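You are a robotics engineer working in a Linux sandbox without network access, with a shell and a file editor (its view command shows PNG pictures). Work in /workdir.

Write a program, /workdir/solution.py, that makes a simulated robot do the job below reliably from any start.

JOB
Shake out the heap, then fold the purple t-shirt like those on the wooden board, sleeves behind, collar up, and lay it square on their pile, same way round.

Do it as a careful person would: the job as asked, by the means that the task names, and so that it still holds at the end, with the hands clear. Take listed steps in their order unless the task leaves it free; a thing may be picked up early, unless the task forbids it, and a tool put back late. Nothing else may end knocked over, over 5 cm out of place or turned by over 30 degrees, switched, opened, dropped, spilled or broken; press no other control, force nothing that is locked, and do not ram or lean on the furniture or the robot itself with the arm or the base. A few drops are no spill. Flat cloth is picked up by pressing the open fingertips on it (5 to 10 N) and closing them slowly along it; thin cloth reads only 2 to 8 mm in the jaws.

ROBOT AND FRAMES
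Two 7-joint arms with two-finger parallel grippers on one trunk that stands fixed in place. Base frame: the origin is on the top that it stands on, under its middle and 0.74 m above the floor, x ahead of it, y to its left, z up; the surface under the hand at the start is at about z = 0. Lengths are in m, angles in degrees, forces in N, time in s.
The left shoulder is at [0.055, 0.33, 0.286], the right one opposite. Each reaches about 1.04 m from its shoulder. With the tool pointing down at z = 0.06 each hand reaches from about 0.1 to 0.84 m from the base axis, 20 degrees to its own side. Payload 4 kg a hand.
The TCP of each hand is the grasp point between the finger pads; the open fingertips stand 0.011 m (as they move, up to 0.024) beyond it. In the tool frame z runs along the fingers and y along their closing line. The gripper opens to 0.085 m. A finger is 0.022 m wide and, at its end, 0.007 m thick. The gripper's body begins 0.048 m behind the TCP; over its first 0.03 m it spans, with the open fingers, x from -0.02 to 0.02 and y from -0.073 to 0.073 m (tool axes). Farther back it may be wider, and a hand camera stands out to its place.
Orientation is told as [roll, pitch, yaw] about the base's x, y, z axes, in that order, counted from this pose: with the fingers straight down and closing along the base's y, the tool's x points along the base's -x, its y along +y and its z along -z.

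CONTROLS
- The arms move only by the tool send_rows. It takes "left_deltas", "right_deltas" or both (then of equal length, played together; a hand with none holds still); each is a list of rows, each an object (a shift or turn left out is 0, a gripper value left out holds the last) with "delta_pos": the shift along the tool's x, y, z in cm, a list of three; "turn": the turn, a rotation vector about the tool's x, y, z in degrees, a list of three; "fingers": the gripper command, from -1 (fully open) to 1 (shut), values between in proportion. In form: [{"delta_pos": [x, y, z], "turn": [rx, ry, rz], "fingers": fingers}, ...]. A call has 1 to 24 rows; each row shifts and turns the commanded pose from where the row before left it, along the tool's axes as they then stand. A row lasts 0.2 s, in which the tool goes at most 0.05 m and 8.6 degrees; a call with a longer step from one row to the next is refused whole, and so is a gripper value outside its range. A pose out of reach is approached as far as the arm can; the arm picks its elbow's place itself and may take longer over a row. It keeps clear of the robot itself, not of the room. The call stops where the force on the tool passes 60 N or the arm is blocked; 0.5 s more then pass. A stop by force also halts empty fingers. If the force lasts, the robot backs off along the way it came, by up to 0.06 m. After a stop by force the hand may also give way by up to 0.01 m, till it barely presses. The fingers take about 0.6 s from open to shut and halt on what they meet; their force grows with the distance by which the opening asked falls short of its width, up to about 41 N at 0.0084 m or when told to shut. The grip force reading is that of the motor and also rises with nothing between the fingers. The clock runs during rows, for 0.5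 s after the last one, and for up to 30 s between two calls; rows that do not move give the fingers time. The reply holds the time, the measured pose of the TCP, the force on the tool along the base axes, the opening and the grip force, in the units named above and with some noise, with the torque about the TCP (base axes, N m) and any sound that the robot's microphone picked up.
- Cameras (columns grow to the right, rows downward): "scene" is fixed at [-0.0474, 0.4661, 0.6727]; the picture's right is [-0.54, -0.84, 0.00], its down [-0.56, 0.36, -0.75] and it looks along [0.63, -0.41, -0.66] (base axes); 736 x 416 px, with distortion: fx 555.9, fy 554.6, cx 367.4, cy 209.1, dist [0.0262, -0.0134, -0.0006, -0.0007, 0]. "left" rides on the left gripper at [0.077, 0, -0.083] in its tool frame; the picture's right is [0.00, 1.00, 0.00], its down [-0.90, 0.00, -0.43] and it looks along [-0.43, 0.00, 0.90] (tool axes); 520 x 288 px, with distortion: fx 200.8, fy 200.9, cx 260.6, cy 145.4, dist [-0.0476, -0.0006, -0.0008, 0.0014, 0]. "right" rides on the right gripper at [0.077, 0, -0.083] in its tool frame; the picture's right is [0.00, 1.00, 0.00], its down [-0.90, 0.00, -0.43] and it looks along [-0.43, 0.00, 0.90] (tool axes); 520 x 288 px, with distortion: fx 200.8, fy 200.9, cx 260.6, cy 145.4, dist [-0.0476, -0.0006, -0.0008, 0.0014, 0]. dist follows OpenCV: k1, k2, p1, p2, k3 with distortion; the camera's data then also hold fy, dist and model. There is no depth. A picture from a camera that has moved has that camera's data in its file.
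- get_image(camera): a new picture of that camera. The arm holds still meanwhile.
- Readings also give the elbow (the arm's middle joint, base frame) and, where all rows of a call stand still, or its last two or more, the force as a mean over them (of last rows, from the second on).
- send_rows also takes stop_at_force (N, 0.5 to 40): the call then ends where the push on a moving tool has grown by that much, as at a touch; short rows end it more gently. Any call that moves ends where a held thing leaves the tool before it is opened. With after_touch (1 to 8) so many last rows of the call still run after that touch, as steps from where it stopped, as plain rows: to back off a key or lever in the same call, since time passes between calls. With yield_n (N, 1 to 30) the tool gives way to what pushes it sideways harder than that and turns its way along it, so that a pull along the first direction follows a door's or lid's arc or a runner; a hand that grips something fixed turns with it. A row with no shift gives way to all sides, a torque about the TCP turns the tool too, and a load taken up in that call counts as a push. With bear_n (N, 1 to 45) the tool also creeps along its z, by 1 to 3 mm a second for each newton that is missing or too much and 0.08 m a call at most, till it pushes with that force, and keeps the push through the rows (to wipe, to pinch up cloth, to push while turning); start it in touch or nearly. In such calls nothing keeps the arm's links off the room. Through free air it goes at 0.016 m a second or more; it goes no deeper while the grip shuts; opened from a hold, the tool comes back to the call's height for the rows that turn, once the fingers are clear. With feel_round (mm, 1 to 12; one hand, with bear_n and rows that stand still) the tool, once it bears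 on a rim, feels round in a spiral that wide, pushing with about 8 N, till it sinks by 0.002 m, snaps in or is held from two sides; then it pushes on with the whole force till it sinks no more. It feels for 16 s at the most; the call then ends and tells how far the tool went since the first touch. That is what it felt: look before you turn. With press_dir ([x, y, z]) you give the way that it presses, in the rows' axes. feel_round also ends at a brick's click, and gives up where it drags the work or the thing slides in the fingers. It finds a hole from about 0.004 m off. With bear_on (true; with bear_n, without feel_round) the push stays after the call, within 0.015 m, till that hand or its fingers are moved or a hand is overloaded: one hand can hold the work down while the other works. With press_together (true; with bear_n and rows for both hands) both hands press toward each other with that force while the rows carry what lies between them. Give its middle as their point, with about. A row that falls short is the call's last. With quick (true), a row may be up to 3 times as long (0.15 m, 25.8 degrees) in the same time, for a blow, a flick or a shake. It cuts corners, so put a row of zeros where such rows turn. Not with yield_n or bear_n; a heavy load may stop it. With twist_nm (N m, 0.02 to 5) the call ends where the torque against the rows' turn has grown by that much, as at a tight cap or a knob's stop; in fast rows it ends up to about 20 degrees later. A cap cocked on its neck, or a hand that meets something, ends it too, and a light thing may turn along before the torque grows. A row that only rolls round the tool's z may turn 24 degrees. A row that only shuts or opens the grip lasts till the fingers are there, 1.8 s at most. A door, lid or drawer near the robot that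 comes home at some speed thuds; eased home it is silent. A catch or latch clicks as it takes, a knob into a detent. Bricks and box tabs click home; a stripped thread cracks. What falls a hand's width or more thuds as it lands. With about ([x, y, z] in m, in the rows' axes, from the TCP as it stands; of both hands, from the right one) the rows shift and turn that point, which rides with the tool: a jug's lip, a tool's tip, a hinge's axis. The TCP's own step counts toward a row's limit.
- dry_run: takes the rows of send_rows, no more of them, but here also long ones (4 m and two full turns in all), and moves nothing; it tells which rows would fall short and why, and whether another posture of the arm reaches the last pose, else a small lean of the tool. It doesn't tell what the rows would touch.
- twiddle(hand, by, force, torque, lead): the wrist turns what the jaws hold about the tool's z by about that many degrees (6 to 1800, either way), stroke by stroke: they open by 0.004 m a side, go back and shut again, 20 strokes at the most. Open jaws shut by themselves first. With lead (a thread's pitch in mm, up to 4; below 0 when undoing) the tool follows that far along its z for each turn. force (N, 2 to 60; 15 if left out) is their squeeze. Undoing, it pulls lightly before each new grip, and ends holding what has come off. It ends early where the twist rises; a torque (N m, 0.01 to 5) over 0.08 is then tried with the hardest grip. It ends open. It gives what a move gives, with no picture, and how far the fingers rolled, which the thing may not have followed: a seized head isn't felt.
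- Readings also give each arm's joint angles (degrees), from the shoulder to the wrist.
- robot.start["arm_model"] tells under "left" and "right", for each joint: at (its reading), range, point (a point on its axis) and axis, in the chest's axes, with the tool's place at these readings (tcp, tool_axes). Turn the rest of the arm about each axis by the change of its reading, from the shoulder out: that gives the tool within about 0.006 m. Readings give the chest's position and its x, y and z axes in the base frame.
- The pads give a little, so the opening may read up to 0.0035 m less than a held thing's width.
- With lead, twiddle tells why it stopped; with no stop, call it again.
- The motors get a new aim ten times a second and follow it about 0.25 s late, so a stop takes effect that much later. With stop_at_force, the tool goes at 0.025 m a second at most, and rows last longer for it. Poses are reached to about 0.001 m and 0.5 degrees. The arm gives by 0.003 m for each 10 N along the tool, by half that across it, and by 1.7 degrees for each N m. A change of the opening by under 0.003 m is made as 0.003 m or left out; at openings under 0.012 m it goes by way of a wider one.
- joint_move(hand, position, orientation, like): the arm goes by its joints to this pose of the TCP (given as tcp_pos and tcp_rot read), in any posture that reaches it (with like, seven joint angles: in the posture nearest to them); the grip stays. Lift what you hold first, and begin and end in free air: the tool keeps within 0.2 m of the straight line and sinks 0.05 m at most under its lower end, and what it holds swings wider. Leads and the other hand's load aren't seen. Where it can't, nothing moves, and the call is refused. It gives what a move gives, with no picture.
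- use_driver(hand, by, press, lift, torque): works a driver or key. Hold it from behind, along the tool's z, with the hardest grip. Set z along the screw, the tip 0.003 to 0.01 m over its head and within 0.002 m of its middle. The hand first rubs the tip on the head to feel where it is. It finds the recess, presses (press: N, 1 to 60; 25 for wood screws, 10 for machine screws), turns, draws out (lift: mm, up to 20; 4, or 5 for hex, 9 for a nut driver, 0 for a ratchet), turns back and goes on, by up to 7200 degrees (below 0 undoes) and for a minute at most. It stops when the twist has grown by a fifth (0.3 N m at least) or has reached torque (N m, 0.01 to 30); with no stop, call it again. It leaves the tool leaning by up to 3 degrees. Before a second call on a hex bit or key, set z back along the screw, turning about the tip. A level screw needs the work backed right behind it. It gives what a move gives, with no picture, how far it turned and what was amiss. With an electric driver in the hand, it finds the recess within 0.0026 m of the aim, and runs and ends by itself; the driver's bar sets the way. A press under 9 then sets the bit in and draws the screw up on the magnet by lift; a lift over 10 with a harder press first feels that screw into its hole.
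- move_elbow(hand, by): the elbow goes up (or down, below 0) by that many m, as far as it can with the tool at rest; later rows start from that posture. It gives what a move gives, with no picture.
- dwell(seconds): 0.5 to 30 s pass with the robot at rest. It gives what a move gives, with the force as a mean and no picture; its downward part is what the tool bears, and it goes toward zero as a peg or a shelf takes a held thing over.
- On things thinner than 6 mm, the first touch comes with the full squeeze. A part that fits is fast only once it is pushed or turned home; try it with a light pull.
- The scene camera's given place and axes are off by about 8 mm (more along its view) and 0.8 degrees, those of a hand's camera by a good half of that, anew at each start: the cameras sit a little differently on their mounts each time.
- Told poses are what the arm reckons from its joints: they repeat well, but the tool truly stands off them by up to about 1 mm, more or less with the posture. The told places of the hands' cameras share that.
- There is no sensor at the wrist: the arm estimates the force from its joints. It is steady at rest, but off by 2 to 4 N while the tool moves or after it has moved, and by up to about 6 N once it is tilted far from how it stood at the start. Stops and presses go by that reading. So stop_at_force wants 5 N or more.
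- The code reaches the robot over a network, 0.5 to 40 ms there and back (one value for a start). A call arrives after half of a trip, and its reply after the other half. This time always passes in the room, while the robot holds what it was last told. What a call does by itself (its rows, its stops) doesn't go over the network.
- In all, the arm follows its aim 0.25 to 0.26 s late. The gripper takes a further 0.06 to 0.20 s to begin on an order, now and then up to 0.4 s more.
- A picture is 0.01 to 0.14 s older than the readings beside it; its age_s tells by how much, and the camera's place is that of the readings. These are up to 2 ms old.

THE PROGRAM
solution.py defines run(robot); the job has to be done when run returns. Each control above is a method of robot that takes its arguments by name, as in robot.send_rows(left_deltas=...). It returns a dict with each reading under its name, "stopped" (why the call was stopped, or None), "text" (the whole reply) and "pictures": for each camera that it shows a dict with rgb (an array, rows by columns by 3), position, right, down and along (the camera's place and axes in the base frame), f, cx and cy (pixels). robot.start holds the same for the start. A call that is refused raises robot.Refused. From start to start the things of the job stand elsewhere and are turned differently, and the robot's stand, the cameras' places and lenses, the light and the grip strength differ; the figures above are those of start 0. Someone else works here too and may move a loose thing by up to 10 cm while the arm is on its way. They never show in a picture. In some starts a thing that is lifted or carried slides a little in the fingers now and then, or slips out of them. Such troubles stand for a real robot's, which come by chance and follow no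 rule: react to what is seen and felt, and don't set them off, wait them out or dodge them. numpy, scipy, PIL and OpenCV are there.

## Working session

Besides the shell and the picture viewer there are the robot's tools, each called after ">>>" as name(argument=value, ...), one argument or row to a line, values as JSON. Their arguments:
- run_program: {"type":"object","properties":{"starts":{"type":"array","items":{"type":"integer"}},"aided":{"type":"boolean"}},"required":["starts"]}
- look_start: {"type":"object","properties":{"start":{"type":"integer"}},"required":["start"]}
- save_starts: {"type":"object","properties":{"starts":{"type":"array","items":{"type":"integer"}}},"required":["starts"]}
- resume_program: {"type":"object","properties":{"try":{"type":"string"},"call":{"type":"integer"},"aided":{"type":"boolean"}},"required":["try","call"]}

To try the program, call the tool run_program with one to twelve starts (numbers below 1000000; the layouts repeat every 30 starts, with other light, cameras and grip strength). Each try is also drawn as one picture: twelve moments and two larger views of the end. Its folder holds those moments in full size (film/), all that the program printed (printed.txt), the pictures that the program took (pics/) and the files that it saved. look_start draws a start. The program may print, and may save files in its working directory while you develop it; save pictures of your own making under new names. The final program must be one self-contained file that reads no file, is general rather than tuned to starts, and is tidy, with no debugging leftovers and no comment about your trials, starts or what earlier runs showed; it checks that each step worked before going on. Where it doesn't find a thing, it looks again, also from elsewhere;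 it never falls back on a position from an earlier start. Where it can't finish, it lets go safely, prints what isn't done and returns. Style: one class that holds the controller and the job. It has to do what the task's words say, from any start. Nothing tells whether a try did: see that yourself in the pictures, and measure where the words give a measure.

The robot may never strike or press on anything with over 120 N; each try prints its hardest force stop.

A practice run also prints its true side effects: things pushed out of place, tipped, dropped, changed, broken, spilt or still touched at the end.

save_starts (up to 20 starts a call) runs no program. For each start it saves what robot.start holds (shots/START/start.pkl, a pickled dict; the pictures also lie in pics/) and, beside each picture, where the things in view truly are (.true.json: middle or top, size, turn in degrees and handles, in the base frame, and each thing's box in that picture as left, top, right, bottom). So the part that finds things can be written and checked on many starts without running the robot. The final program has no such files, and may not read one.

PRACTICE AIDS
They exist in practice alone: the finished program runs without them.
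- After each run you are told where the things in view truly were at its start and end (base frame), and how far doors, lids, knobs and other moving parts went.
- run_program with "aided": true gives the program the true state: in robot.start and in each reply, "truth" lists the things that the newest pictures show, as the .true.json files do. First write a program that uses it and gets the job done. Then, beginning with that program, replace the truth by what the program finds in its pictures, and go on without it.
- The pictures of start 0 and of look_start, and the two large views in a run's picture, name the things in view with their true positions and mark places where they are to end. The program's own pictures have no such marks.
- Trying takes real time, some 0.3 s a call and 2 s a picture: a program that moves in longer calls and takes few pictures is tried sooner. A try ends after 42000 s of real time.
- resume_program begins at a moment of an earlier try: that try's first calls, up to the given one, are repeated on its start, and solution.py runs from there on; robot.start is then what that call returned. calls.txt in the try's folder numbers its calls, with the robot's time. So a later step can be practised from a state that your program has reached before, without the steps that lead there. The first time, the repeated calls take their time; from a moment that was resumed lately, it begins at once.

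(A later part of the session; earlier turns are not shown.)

View /workdir/pics/m.png

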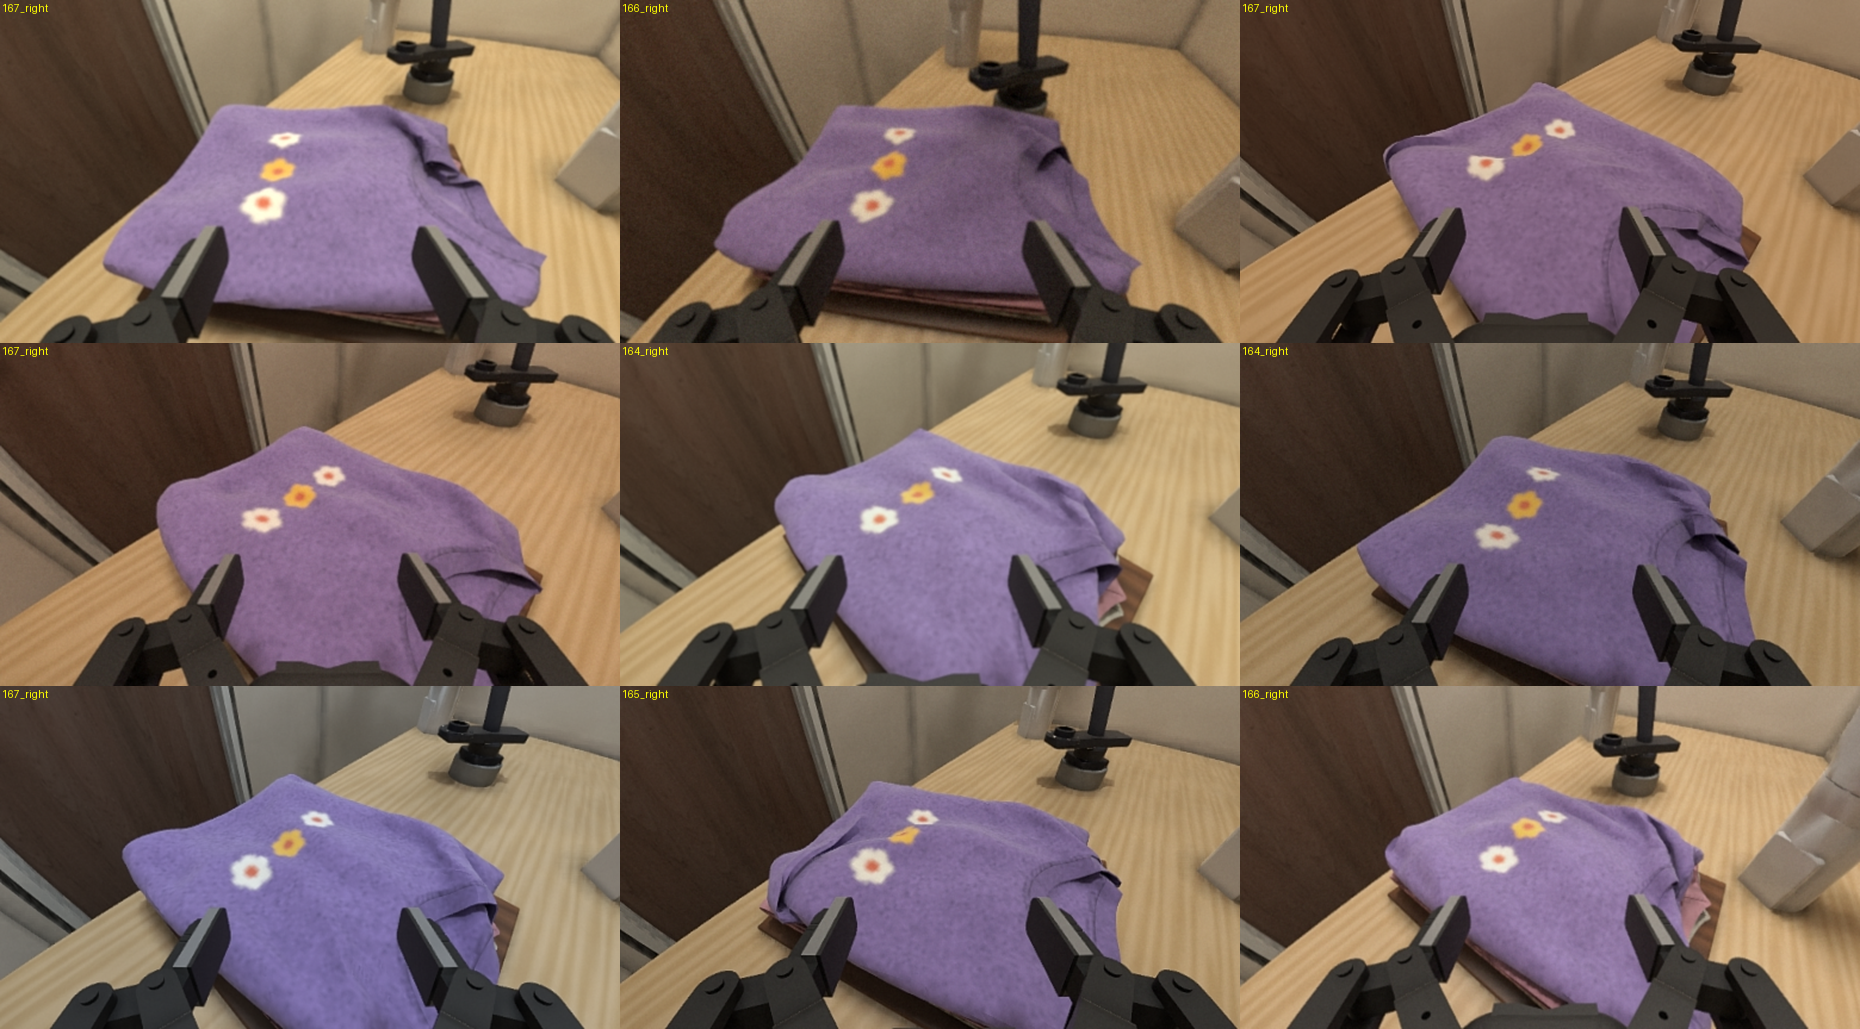

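```bash
cd /workdir; sed -n '/STEP look/,$p' runs/025_start63/log.txt | grep -v "plan flaw" | cut -c1-210; for s in 60 61 62 63 64 65 66 68 69 70 74 76; do sed -n '/STEP look/,$p' runs/025_start$s/log.txt | grep -E "dwel|TRUE" | sed 's/.*"m": \[[^,]*,[^,]*,//; s/.*dwel r\[ *[^ ]* *[^ ]* *//; s/q\[.*\]//; s/w0.*//' | tr '\n' ' '; echo; done; LIM=.02 python3 dev/gap.py 025 60 61 62 63 64 65 66 68 69 70 74 76
```

```text
STEP look
#126 t291.9 rt6468 send l[-0.173  0.177  0.631] q[37, -76, -2, 98, -17, 78, -18] Fz2.1 w0.0248 r[ 0.026 -0.489  0.454] q[90, -23, -59, 89, -32, 82, 33] Fz-3.1 w0.0851  
#127 pic right own [[0.083, -0.535, 0.049], [0.054, -0.569, 0.053], [-0.011, -0.515, 0.048], [0.02, -0.619, 0.057]] neck [ 0.151 -0.554  0.049] open 0.3
TRUE {"c": [[-0.2079, -0.4271, 0.074], [-0.21, -0.6753, 0.083], [0.1386, -0.6859, 0.055], [0.1174, -0.4101, 0.054]], "m": [-0.046, -0.5621, 0.059], "top": 0.098}
PRINT [-0.095 -0.554  0.   ] 1.6 area 0.0055 [0.012 0.049]
#128 pic right own [[0.083, -0.535, 0.049], [0.054, -0.569, 0.053], [-0.011, -0.515, 0.048], [0.02, -0.619, 0.057]] neck [ 0.151 -0.554  0.049] open 0.3
TRUE {"c": [[-0.2079, -0.4271, 0.074], [-0.21, -0.6753, 0.083], [0.1386, -0.6859, 0.055], [0.1174, -0.4101, 0.054]], "m": [-0.046, -0.5621, 0.059], "top": 0.098}
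FINAL [-0.37  0.29 -0.1   0.23 -0.1   0.12  0.72  0.74  0.14  0.1   0.75 -0.44 -0.25  0.27]
#129 t296.3 rt6473 send l[-0.169  0.24   0.635] q[34, -75, 1, 97, -8, 77, -14] Fz1.9 w0.0248 r[-0.181 -0.47   0.121] q[145, 48, -39, 80, 30, 64, 126] Fz-1.6 w0.0599  
#130 t299.2 rt6529 send r[-0.182 -0.47   0.074] q[146, 52, -37, 82, 32, 58, 125] Fz3.4 w0.0603 stopped in row 6 (right hand): the force on the tool changed by as much as was asked; the commanded pose now lies o
#131 t300.7 rt6566 dwel  
#132 t302.6 rt6592 send r[-0.18  -0.471  0.169] q[144, 45, -41, 76, 28, 71, 128] Fz-1.6 w0.0599  
#133 t308.4 rt6605 send l[-0.17   0.254  0.637] q[33, -75, 1, 97, -6, 77, -13] Fz2.1 w0.0248 r[-0.19  -0.632  0.114] q[150, 71, -44, 42, 4, 82, 100] Fz-1.3 w0.0599  
#134 t311.0 rt6663 send r[-0.19  -0.631  0.074] q[150, 74, -44, 43, 5, 79, 102] Fz1.6 w0.0603 stopped in row 6 (right hand): the force on the tool changed by as much as was asked; the commanded pose now lies on
#135 t312.5 rt6698 dwel  
#136 t313.6 rt6721 send r[-0.189 -0.631  0.165] q[150, 68, -45, 40, 4, 87, 99] Fz-1.0 w0.0599  
STEP pat
#137 t317.4 rt6732 send l[-0.171  0.268  0.639] q[32, -75, 1, 97, -3, 77, -12] Fz2.0 w0.0248 r[ 0.011 -0.494  0.457] q[141, 0, -39, 82, -4, 80, 14] Fz-1.6 w0.0851  
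  ctrl off right [-5. -1. -4.  1. -1. -0.  1.]
#138 pic right own [[0.083, -0.535, 0.049], [0.054, -0.569, 0.053], [-0.01, -0.516, 0.048], [0.02, -0.619, 0.057]] neck [ 0.151 -0.554  0.049] open 0.3
TRUE {"c": [[-0.2093, -0.4271, 0.067], [-0.2001, -0.6824, 0.065], [0.1379, -0.6866, 0.055], [0.1174, -0.4101, 0.054]], "m": [-0.046, -0.5621, 0.059], "top": 0.09}
PRINT [-0.095 -0.554  0.   ] 1.5 area 0.0055 [0.012 0.048]
#139 pic right own [[0.083, -0.535, 0.049], [0.054, -0.569, 0.053], [-0.01, -0.516, 0.048], [0.02, -0.619, 0.057]] neck [ 0.151 -0.554  0.049] open 0.3
TRUE {"c": [[-0.2093, -0.4271, 0.067], [-0.2001, -0.6824, 0.065], [0.1379, -0.6866, 0.055], [0.1174, -0.4101, 0.054]], "m": [-0.046, -0.5621, 0.059], "top": 0.09}
FINAL [-0.34 -0.06 -0.13  0.2  -0.5   0.07  0.73  0.26  0.15  0.04  0.78 -0.44 -0.28  0.26]
#140 t321.9 rt6737 send l[-0.171  0.271  0.641] q[31, -74, 1, 96, -2, 78, -12] Fz2.0 w0.0248 r[-0.013 -0.399  0.757] q[70, -50, -51, 59, 5, 79, -81] Fz1.9 w0.0851  
  ctrl off right [ 2.  1. -2.  1.  3. -1. -2.]
#141 t325.7 rt6740 send l[-0.171  0.271  0.641] q[31, -74, 1, 96, -2, 78, -12] Fz2.2 w0.0248 r[ 0.034 -0.648  0.157] q[62, -89, -91, 52, -22, 100, -96] Fz1.0 w0.0851  
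#142 pic right own [[0.083, -0.535, 0.049], [0.054, -0.569, 0.053], [-0.01, -0.516, 0.048], [0.02, -0.619, 0.057]] neck [ 0.151 -0.554  0.049] open 0.3
TRUE {"c": [[-0.2093, -0.4271, 0.067], [-0.2001, -0.6824, 0.065], [0.1379, -0.6866, 0.055], [0.1174, -0.4101, 0.054]], "m": [-0.046, -0.5621, 0.059], "top": 0.09}
The shirt lies folded on the pile.
 0.06], "top": 0.087}  0.06], "top": 0.087} #130 t296.1 rt6594 dwel   #134 t305.6 rt6710 dwel    0.059], "top": 0.087}  0.059], "top": 0.087}  0.059], "top": 0.087} 
 0.06], "top": 0.092}  0.06], "top": 0.092} #131 t288.4 rt6304 dwel   #135 t296.2 rt6425 dwel    0.059], "top": 0.083}  0.059], "top": 0.083}  0.059], "top": 0.083} 
 0.059], "top": 0.095}  0.059], "top": 0.095} #131 t290.7 rt6653 dwel   #135 t299.3 rt6764 dwel    0.059], "top": 0.093}  0.059], "top": 0.093}  0.059], "top": 0.093} 
 0.059], "top": 0.098}  0.059], "top": 0.098} #131 t300.7 rt6566 dwel   #135 t312.5 rt6698 dwel    0.059], "top": 0.09}  0.059], "top": 0.09}  0.059], "top": 0.09} 
 0.064], "top": 0.121}  0.064], "top": 0.121} #132 t308.0 rt6563 dwel   #136 t318.4 rt6694 dwel    0.061], "top": 0.105}  0.061], "top": 0.105}  0.061], "top": 0.105} 
 0.062], "top": 0.11}  0.062], "top": 0.11} #131 t302.8 rt6608 dwel   #135 t310.7 rt6740 dwel    0.061], "top": 0.092}  0.061], "top": 0.092}  0.061], "top": 0.092} 
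 0.062], "top": 0.099}  0.062], "top": 0.099} #130 t292.6 rt6272 dwel   #134 t300.8 rt6408 dwel    0.06], "top": 0.087}  0.06], "top": 0.087}  0.06], "top": 0.087} 
 0.062], "top": 0.108}  0.062], "top": 0.108} #130 t298.2 rt6648 dwel   #134 t306.6 rt6769 dwel    0.06], "top": 0.09}  0.06], "top": 0.09}  0.06], "top": 0.09} 
 0.061], "top": 0.097}  0.061], "top": 0.097} #130 t296.5 rt6642 dwel   #134 t306.2 rt6768 dwel    0.06], "top": 0.088}  0.06], "top": 0.088}  0.06], "top": 0.088} 
 0.059], "top": 0.087}  0.059], "top": 0.087} #130 t293.9 rt6357 dwel   #134 t304.3 rt6472 dwel    0.059], "top": 0.087}  0.059], "top": 0.087}  0.059], "top": 0.087} 
 0.06], "top": 0.09}  0.06], "top": 0.09} #131 t303.5 rt6608 dwel   #135 t313.4 rt6723 dwel    0.059], "top": 0.09}  0.059], "top": 0.09}  0.059], "top": 0.09} 
 0.063], "top": 0.11}  0.063], "top": 0.11} #130 t287.7 rt6439 dwel   #134 t296.6 rt6584 dwel    0.062], "top": 0.105}  0.062], "top": 0.105}  0.062], "top": 0.105} 
s62 hem #48 right rwall 0.017 ball 8 z 0.62 [1, 36, -23, 138, 25, 26, 148] 
s63 hem #48 left lwall 0.014 ball 9 z 0.63 [30, 34, -9, 136, -12, 22, 152] 
s63 turn #69 right post 0.016 ball 16 z 0.10 [45, 43, -33, 130, 5, 35, -23] 
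s63 turn #71 right post 0.016 ball 16 z 0.10 [45, 43, -33, 130, 5, 35, -23] 
s64 hem #54 right post 0.020 ball 13 z 0.42 [-21, -64, -76, 132, -48, 79, -124] 
s64 hem #56 right post 0.020 ball 13 z 0.42 [-21, -64, -76, 132, -49, 79, -124] 
s66 look #129 right post 0.018 ball 8 z 0.59 [133, 43, -5, 89, 4, 49, 6] STOP
s68 turn #72 right post 0.016 ball 14 z 0.11 [42, 36, -9, 129, -40, 52, 70] 
s69 turn #72 right post 0.011 ball 14 z 0.11 [40, 39, -6, 128, -44, 55, 70] 
s70 hem #48 left lwall 0.020 ball 9 z 0.62 [5, 36, -11, 133, -11, 26, 152] 
s74 hem #49 left lwall 0.010 ball 9 z 0.62 [17, 36, -14, 133, -7, 25, 148] 
s76 turn #72 right post 0.015 ball 14 z 0.11 [46, 39, 4, 130, -49, 59, 72] 
s76 look #129 right post 0.019 ball 8 z 0.59 [134, 43, -33, 98, 34, 46, 124] STOP
```

```bash
cd /workdir && ls && ls src dev keep && wc -l src/*
```

```text
dev
keep
old
pics
runs
shots
solution.py
src
start0
dev:
b.sh
body.py
c1.py
dbg.py
dims.py
e1.py
e10.py
e11.py
e12.py
e13.py
e14.py
e15.py
e16.py
e17.py
e18.py
e19.py
e2.py
e20.py
e3.py
e4.py
e5.py
e6.py
e7.py
e8.py
e9.py
ed.py
f.sh
fake.py
fin.py
flap.py
gap.py
geo.py
hang.py
j.py
k1.py
k2.py
k3.py
keep.sh
kin.py
lay.py
lib.py
mk.sh
mont.py
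pin.py
pl.py
postov.py
postpics.py
pv.py
rep.py
see.py
sheet.sh
skew.py
sum.sh
t1.py
t2.py
tk.py
top.py
tri.py
var.py
vis.py
x.py

keep:
023_start33
023_start36
023_start37
023_start38
023_start39
023_start41
023_start42
023_start43
023_start45
023_start47
023_start48
023_start49
025_start60
025_start61
025_start62
025_start63
025_start64
025_start65
025_start66
025_start68
025_start69
025_start70
025_start74
025_start76

src:
00_head.py
10_plan.py
20_move.py
30_see.py
40_job.py
90_run.py
  206 src/00_head.py
  313 src/10_plan.py
  139 src/20_move.py
  156 src/30_see.py
  352 src/40_job.py
    4 src/90_run.py
 1170 total
```

```bash
cd /workdir && cat src/40_job.py
```

```text
    # ---------------------------------------------------------------- handling

    def lane(self, x, z):
        """A place on the line along the left wall on which the shirt is folded."""
        return np.array([x, min(self.walls[1] - 0.285, 0.31), z])

    def behind(self):
        """The middle of the table's free part behind the robot."""
        return np.array([-0.04, self.walls[1] - 0.96, 0])

    @staticmethod
    def holding(p, line, shift=0.02, slack=60.0, lean=0.0, lean_to=45.0):
        """The goal of a hand that holds cloth whose plane has the azimuth line."""
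        return Goal(np.array(p, float), down(line, lean, lean_to), shift, slack, slack, slack, p[2])

    def spread(self, ahead, span, z, shift=0.012):
        """The goals of both hands as they hold the shirt across the corner, as wide as there is room."""
        far, middle = (at(self.walls - 0.08, 0) @ toward(a) for a in (45, 135))
        ahead = min(ahead, far - 0.13)
        lefts = np.clip(np.clip(0.8 * middle, -0.05, 0.04) + np.array([span, -span]) / 2,
                        middle - far + ahead, middle + far - ahead)
        return {hand: self.holding(ahead * toward(45) + left * toward(135) + z * UP, 135, shift, 45,
                                   np.interp(z, [0.3, 0.7], [0, 50])) for hand, left in zip(HANDS, lefts)}

    def along_lane(self, span, path):
        """The stages that take an edge, held across the lane, through places (x, z, tolerance)."""
        return [{hand: self.holding(self.lane(x, z) + side * span / 2 * Y, 90, shift, 30 + 30 * z, 70 * z, 0)
                 for hand, side in zip(HANDS, (1, -1))} for x, z, shift in path]

    def stand_by(self, hand):
        """Take an empty hand to where it waits: the left one beside the mast, the right one in the corner."""
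        place, side = {"left": ((-0.35, 0, 0.45), 0), "right": ((0.33, 0.08, 0.4), 90)}[hand]
        self.go({hand: Goal(np.array(place), down(side), 0.04, 45, 25, 25, 0.0, True)}, flips=("left",))

    def look(self, views, **options):
        """The shape in the pictures of hands, each taken from a place with the picture's top toward
        an azimuth, and so that the fingers leave free what lies below."""
        goals = {hand: self.keep(hand) for hand in self.holders}
        for hand, (place, top) in views.items():
            pose = looking(place, place - UP - 0.15 * toward(top), toward(top))
            goals[hand] = Goal(*pose, 0.025, 20, 10, 7, 0.0, True)
        self.go(goals, openings=dict.fromkeys(views, FULL_OPENING))
        return self.shape([self.picture(hand) for hand in views], **options)

    def survey(self, views=WHOLE_VIEW, z=0.003):
        """The shirt in the corner, as seen from above."""
        shape = self.look(views, z=z)
        if shape is None:
            raise Setback("the shirt is not on the table in the corner")
        return shape

    def take(self, spots, then, shape=None, opening=0.05, spin=10.0):
        """Pinch the cloth at spots (for each hand a place and the azimuth of the pinched ridge), with
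        the route planned on through the stages that follow. Spots on a shape get a second, close
        look; the height of those above the table is felt."""
        waiting = {hand: self.keep(hand) for hand in self.holders}
        stages = [{**waiting, **{hand: Goal(p + rise * UP, down(ridge), 0.001, spin, 1, 15 + spin, 0.0, free)
                                 for hand, (p, ridge) in spots.items()}}
                  for rise, free in ((0.09, True), (0.03, False), (0.0, False))]
        self.plan(stages + then, tuple(spots))
        places = {hand: p for hand, (p, _) in spots.items()}
        if shape:
            self.play(1, openings=dict.fromkeys(spots, FULL_OPENING))
            places = {hand: self.seen_close(hand, p, shape) for hand, p in places.items()}
        self.play(1 if shape else 2, openings=dict.fromkeys(spots, opening))
        self.skip()
        self.pinch({hand: self.feel(hand, opening) if p[2] > 0.001 else p for hand, p in places.items()}, opening)
        if not all(self.holds(hand, 2 * THINNEST) for hand in spots):
            self.draw_back(spots)
            raise Miss("a pinch caught no cloth")
        self.holders |= set(spots)

    @staticmethod
    def insist(step, *arguments):
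        """Do a step; where it misses, it looks and tries again."""
        for _ in range(2):
            try:
                return step(*arguments)
            except Miss as miss:
                print("Trying again:", miss)
        return step(*arguments)

    @staticmethod
    def by_side(spots):
        """Two spots dealt out to the hands."""
        return dict(zip(HANDS, sorted(spots, key=lambda spot: spot[0] @ toward(-60))))

    # ---------------------------------------------------------------- shaking out

    def fetch(self, shape):
        """Take the shirt with the left hand from behind the mast into the corner."""
        if shape is None:
            raise Setback("the shirt is nowhere in sight")
        tip, way = self.find_tip(shape, toward(135))
        spot = tip - 0.05 * way
        self.stand_by("left")
        self.take({"left": (spot, 0)}, [{"left": self.holding(p, 0, 0.03, 90, lean, 270)} for p, lean in (
            (spot + 0.25 * UP, 30), ((-0.26, min(spot[1], -0.2), 0.7), 80), ((-0.26, -0.03, 0.72), 80))], spin=30)
        self.play(speed=0.2, ease=0.4)
        self.put_down()

    def find_shirt(self):
        """The shirt in the corner as the right hand sees it; if it lies elsewhere, it is fetched first."""
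        shape = self.look(WHOLE_VIEW)
        if shape is None or shape.cells.mean(0) @ toward(45) < 0.06:
            self.fetch(self.look_behind(self.behind(), purple, PILE_TOP) or shape)
            shape = self.survey()
        middle = np.clip(shape.cells.mean(0)[:2], 0.04, self.walls - 0.15)
        return self.survey({"right": (at(middle, 0.55), 80)})

    def hang_by_tip(self):
        """Lift the shirt by a tip, shake it, and draw it so that its lowest end trails on the table."""
        lift = [self.holding((0.2, 0.26, 0.4), 105, 0.05, 90),
                self.holding((0.15, 0.26, 0.855), 105, 0.012, 60, 80, 105),
                self.holding((0.13, 0.34, 0.885), 105, 0.012, 60, 80, 105)]
        drag = [self.holding(p, 105, 0.015, 60, lean, 100) for p, lean in (
            ((0.05, 0.33, 0.81), 75), ((0.2, 0.28, 0.73), 65), ((0.33, 0.21, 0.65), 60),
            ((0.41, 0.16, 0.58), 55))]
        stages = [{"right": goal} for goal in lift + drag]
        shape = self.find_shirt()
        tip, way = self.find_tip(shape, self.sleeve_side)
        stages[0]["right"] = lift[0]._replace(R=down(azimuth(way)))
        self.take({"right": (at(tip - 0.015 * way, 0), azimuth(way))}, stages, shape, 0.06)
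        self.play(2)
        self.shake(3)
        self.play(speed=0.22, ease=0.4)

    def spread_by_end(self, way, height, lay):
        """Take the trailing end with the left hand, shake the shirt out between both hands and lay it."""
        shape = self.survey(END_VIEW)
        tip, way = self.find_tip(shape, way)
        if np.linalg.norm(tip - self.aim["right"][0]) < 0.44:
            raise Miss("no far end of the shirt trails on the table")
        lift = [self.spread(0.26, 0.54, 0.4, 0.04), self.spread(0.25, 0.59, height + 0.015),
                self.spread(0.175, 0.59, height - 0.015)]
        self.take({"left": (at(tip - 0.014 * way, 0), azimuth(way))}, lift + lay, shape, spin=20)
        self.play(2)
        self.shake(2)
        self.play(speed=0.22, ease=0.4)
        self.let_go(["left"])

    def shake_out(self):
        """From a heap to the shirt laid down by both sleeves, its hem in the open.

        Hung by a sleeve, the far corner of the hem is lowest; hung by these two, the other sleeve.
        """
        side = min(self.walls[1] - 0.08, 0.5)
        by_corner = [self.spread(0.15, 0.6, 0.58)] + [
            {"left": self.holding((x, side, z), line, 0.02, 60, 30, line - 90),
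             "right": self.holding((right_x, side - span, right_z), line, 0.03, 60, 30, line - 90)}
            for x, z, right_x, span, right_z, line in ((0.08, 0.5, 0.38, 0.42, 0.52, 125),
                                                       (0.25, 0.37, 0.41, 0.45, 0.44, 110),
                                                       (self.walls[0] - 0.12, 0.16, 0.42, 0.42, 0.36, 95))]
        room = np.clip(0.7 * (self.walls.sum() - 0.98), 0, 0.05)
        by_sleeves = [self.spread(ahead + room, span, z) for ahead, span, z in (
            (0.19, 0.58, 0.55), (0.28, 0.58, 0.44), (0.37, 0.55, 0.33), (0.46, 0.45, 0.21), (0.52, 0.4, 0.1))]
        self.insist(self.hang_by_tip)
        self.insist(self.spread_by_end, toward(155), 0.64, by_corner)
        self.insist(self.spread_by_end, toward(190), 0.66, by_sleeves)
        if not self.find_hem(self.survey(HEM_VIEW)):
            raise Setback("the hem does not lie open")
        self.let_go(["right"])
        self.sleeve_side = toward(-20)

    # ---------------------------------------------------------------- folding

    def lay_by_hem(self):
        """Hang the shirt by its hem and lay it face up, its ends tucked so that it fits on the table."""
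        shape, wall = self.survey(HEM_VIEW), self.walls[0]
        corners = self.find_hem(shape)
        if corners is None:
            raise Miss("the hem does not lie open")
        spots = self.by_side([(at(p - 0.02 * way, 0), azimuth(way) + 90) for p, way in corners])
        span = np.clip(np.linalg.norm(spots["left"][0] - spots["right"][0]), 0.425, 0.44)
        lay = self.along_lane(span, [
            (0.23, 0.745, 0.015), (0.16, 0.715, 0.015), (wall - 0.2, 0.7, 0.015), (wall - 0.12, 0.635, 0.01),
            (wall - 0.04, 0.55, 0.005), (wall - 0.04, 0.505, 0.003), (wall - 0.12, 0.465, 0.003),
            (wall - 0.27, 0.33, 0.003), (0.1, 0.685 - wall, 0.012), (0.11, 0.075, 0.014)])
        self.take(spots, [self.spread(0.26, 0.9 * span, 0.4, 0.04)] + lay, shape, spin=30)
        self.sleeve_side = None
        self.play(2)
        self.shake(2)
        self.play(4, speed=0.17, ease=0.4)
        self.play(speed=0.2, ease=0.4)
        self.draw_back(HANDS)

    def fold_in_half(self):
        """Lift the shirt along a line below its print, so that the lower part hangs behind, and lay it."""
        wall = self.walls[0]
        shape = self.survey({"left": (self.lane(wall - 0.2, 0.38), 0)}, 0.004)
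        chest = self.find_print(shape, X)
        if chest is None:
            # Put down by this corner of the hem, it trails the sleeve by which it comes out face up.
            self.sleeve_side = toward(235)
            self.insist(self.hang_by_tip)
            raise Setback("the shirt's front is not on top")
        up = unit(X + 3 * chest[1])
        middle = chest[0] - (FOLDED_LENGTH - PRINT_DEPTH - 0.006) * up
        ends = [self.edge(shape, middle, way) - 0.028 * way for way in (left_of(up), -left_of(up))]
        span, end = np.linalg.norm(ends[0] - ends[1]), max(wall - 0.43, 0.085)
        if not 0.34 < span < 0.47:
            raise Setback("the shirt does not lie flat")
        self.take(self.by_side([(p, azimuth(up) + 90) for p in ends]), self.along_lane(span + 0.004, [
            (wall - 0.23, 0.2, 0.01), (wall - 0.24, 0.43, 0.008), (wall - 0.19, 0.45, 0.008),
            (wall - 0.04, 0.41, 0.005), (wall - 0.04, 0.35, 0.003), (wall - 0.075, 0.315, 0.003),
            (wall - 0.085, 0.265, 0.003), (end + 0.06, 0.06, 0.003), (end, 0.02, 0.003)]), shape, 0.05, 5)
        self.sleeve_side = toward(-60)
        self.play(2)
        self.shake(2)
        self.play(speed=0.17, ease=0.4)
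        self.draw_back(HANDS, -0.015 * X)

    def look_behind(self, middle, colour, z):
        """A shape on the pile's side of the table, as the right hand sees it from above a place."""
        return self.look({"right": (at(middle + 0.02 * toward(50), 0.56), 230)}, colour=colour, z=z, area=PILE_SIDE)

    def find_pile(self):
        """The top shirt of the pile, looked at till all of its outline is in sight."""
        middle = self.behind()
        for step in (-0.1 * Y, 0.15 * X, -0.2 * X, 0.2 * Y):
            shape = self.look_behind(middle, pink, PILE_TOP)
            if shape is None:
                middle = middle + step
                continue
            pile = self.measure_packet(shape)
            if shape.plain.mean() > 0.95 and pile.width > 0.25 and pile.length > 0.32:
                return pile
            middle = pile.middle + 0.3 * step
        raise Setback("the pile is not in plain sight")

    def judge(self, faults, complaint):
        """Give up this round if a fault is over its limit, which is 1 at first and grows each time."""
        if np.abs(faults).max() > self.leeway:
            self.leeway += 0.2
            raise Setback(complaint)

    def measure_half(self, shape):
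        """The packet that the half-folded shirt will give, if that will be neat."""
        chest = self.find_print(shape, X)
        if chest is None:
            raise Setback("the shirt's front is not on top")
        a, b = (self.edge(shape, chest[0] + side * FOLDED_WIDTH / 2 * Y, -X) for side in (1, -1))
        inward = -left_of(unit(a - b))
        up, end = unit(inward + chest[1]), (a + b) / 2
        length = ((shape.line - end) @ up).max()
        left, right = (np.linalg.norm(self.edge(shape, end + 0.04 * up, side * left_of(up)) - end - 0.04 * up)
                       for side in (1, -1))
        self.judge([(length - FOLDED_LENGTH) / 0.014, (azimuth(chest[1]) - azimuth(inward)) / 4,
                    (left - right) / 0.04, (left + right - 0.47) / 0.035], "the half fold is not neat")
        end = chest[0] - ((chest[0] - end) @ up) * up
        return Packet(end + length / 2 * up, up, length, FOLDED_WIDTH)

    @staticmethod
    def ridge(span, middle, line, shift, slack, leans, slope=0.0):
        """The goals of both hands as they hold the shirt by a side's fold line, the right one at the collar."""
        return {hand: Goal(middle + side * span / 2 * toward(line, slope), down(line, lean, line + 90),
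                           shift, slack, slack, slack, min(0.5, middle[2]), False, beyond)
                for hand, side, lean, beyond in zip(HANDS, (-1, 1), leans, (0.025, 0.11))}

    def over_mast(self, span, start, end, up):
        """The stages that lift a ridge at start and take it to above end, where it runs along up.

        The arms stand on both sides of the mast, so the right hand has to pass over its top.
        """
        above, line = end - 0.06 * left_of(up) - 0.03 * up + 0.53 * UP, azimuth(up)
        return [self.ridge(span, *stage) for stage in (
            (start + (0, -0.07, 0.25), 0, 0.01, 25, (0, 0)),
            (start + (0, -0.09, 0.55), 0, 0.03, 60, (-20, 20)),
            ((0.1, 0.14, 0.66), 30, 0.05, 120, (-45, 60)),
            ((-0.1, 0.07, 0.86), 45, 0.04, 120, (-75, 85)),
            ((-0.21, -0.01, 0.96), 53, 0.03, 120, (-95, 95)),
            ((-0.29, -0.09, 0.98), 50, 0.02, 120, (-100, 100)),
            ((-0.36, -0.17, 0.94), 46, 0.02, 120, (-100, 100)),
            ((-0.35, -0.26, 0.85), 42, 0.03, 120, (-95, 95)),
            ((above + (-0.35, -0.28, 0.82)) / 2, 20 + line / 2, 0.05, 120, (-75, 60)),
            (above, line + 4, 0.035, 80, (-60, 0)))]

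    def across_pile(self, span, end, up):
        """The stages that lay a ridge down at end: across the pile and back, which folds the second side under."""
        return [self.ridge(span, end + frame(UP, up) @ offset, azimuth(up) + skew, shift, slack, (-slack, 0), slope)
                for offset, skew, slope, shift, slack in PILE_LAY]

    def lay_on_pile(self, span, end, up):
        self.play(1, speed=0.15, ease=0.4)
        self.reading = self.robot.dwell(seconds=1)
        self.play(2, speed=0.15, ease=0.4)
        self.play(speed=0.15, ease=0.4)

    def fold_onto_pile(self):
        """Lift the shirt along one side's fold line, so that this side hangs behind, and lay it."""
        pile = self.find_pile()
        shape = self.survey({"left": (self.lane(self.walls[0] / 2, 0.53), 0)}, 0.005)
        self.stand_by("right")
        packet = self.measure_half(shape)
        stations = np.array([0.028, SHIRT_LENGTH - packet.length - 0.035]) - packet.length / 2
        ends = packet.middle + (packet.width / 2 - 0.004) * left_of(packet.up) + stations[:, None] * packet.up
        end = pile.middle + (packet.width / 2 - 0.034) * left_of(pile.up) + (stations.mean() + 0.008) * pile.up
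        span = np.ptp(stations) - 0.002
        self.take({hand: (p, azimuth(packet.up)) for hand, p in zip(HANDS, ends)},
                  self.over_mast(span, ends.mean(0), end, pile.up) + self.across_pile(span, end, pile.up),
                  None, 0.075, 5)
        self.play(2, speed=0.18, ease=0.4)
        self.play(8, speed=0.18, spin=40, ease=0.6)
        self.lay_on_pile(span, end, pile.up)
        self.draw_back(HANDS, 0.03 * left_of(pile.up))
        self.stand_by("left")
        return pile

    def inspect(self, pile):
        """Check that the shirt lies on the pile as square and as neat as those below it."""
        shape = self.look_behind(pile.middle, purple, PILE_TOP + 0.006)
        chest = shape and self.find_print(shape, pile.up)
        if not chest:
            raise Setback("the shirt does not lie face up on the pile")
        ways = np.array([toward(azimuth(pile.up) + angle) for angle in (0, 180, 90, 270)])
        edges = np.array([np.percentile([(self.edge(shape, pile.middle + offset * left_of(way), way) - pile.middle) @ way
                                         for offset in np.linspace(-0.11, 0.11, 9)], 70) for way in ways])
        under = self.shape([self.picture("right")], pink, PILE_TOP, PILE_SIDE) or shape
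        sticking_out, uncovered = (((s.line - pile.middle) @ ways.T).max(0) - edges for s in (shape, under))
        sizes, to_print = np.array([FOLDED_LENGTH, FOLDED_WIDTH]), edges - ways @ (chest[0] - pile.middle)
        self.judge(np.r_[(edges - sizes.repeat(2) / 2) / 0.02, (edges[::2] + edges[1::2] - sizes) / (0.016, 0.022),
                         sticking_out / 0.014, max(uncovered.max(), 0) / 0.025,
                         (to_print[0] - PRINT_DEPTH) / 0.025, (to_print[2] - to_print[3]) / 0.04,
                         (azimuth(chest[1]) - azimuth(pile.up)) / 6], "the shirt does not lie neatly on the pile")

    def put_down(self):
        """Let go; what a hand still holds is first drawn into the corner, so that its lowest end trails."""
        held = [hand for hand in HANDS if self.holds(hand)][-1:]
        self.holders = set(held)
        self.let_go([hand for hand in HANDS if hand not in held])
        for hand in held:
            stages = [{hand: self.holding((0.08, 0.3, 0.65), 105, 0.04, 90, 60, 100)._replace(free=True)},
                      {hand: self.holding((0.2, 0.25, 0.42), 105, 0.03, 90)},
                      {hand: self.holding((0.4, 0.15, 0.12), 105, 0.03, 60)}]
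            self.sleeve_side = toward(165)
            with suppress(Setback):
                self.insist(self.plan, stages)
                self.play(speed=0.22)
            self.draw_back(held)

    def work(self):
        for _ in range(ROUNDS):
            try:
                self.shake_out()
                self.insist(self.lay_by_hem)
                self.insist(self.fold_in_half)
                self.inspect(self.insist(self.fold_onto_pile))
                return print("The shirt lies folded on the pile.")
            except Setback as setback:
                print("Starting over:", setback)
                self.put_down()
        print("Not done: the shirt does not lie neatly folded on the pile.")
```

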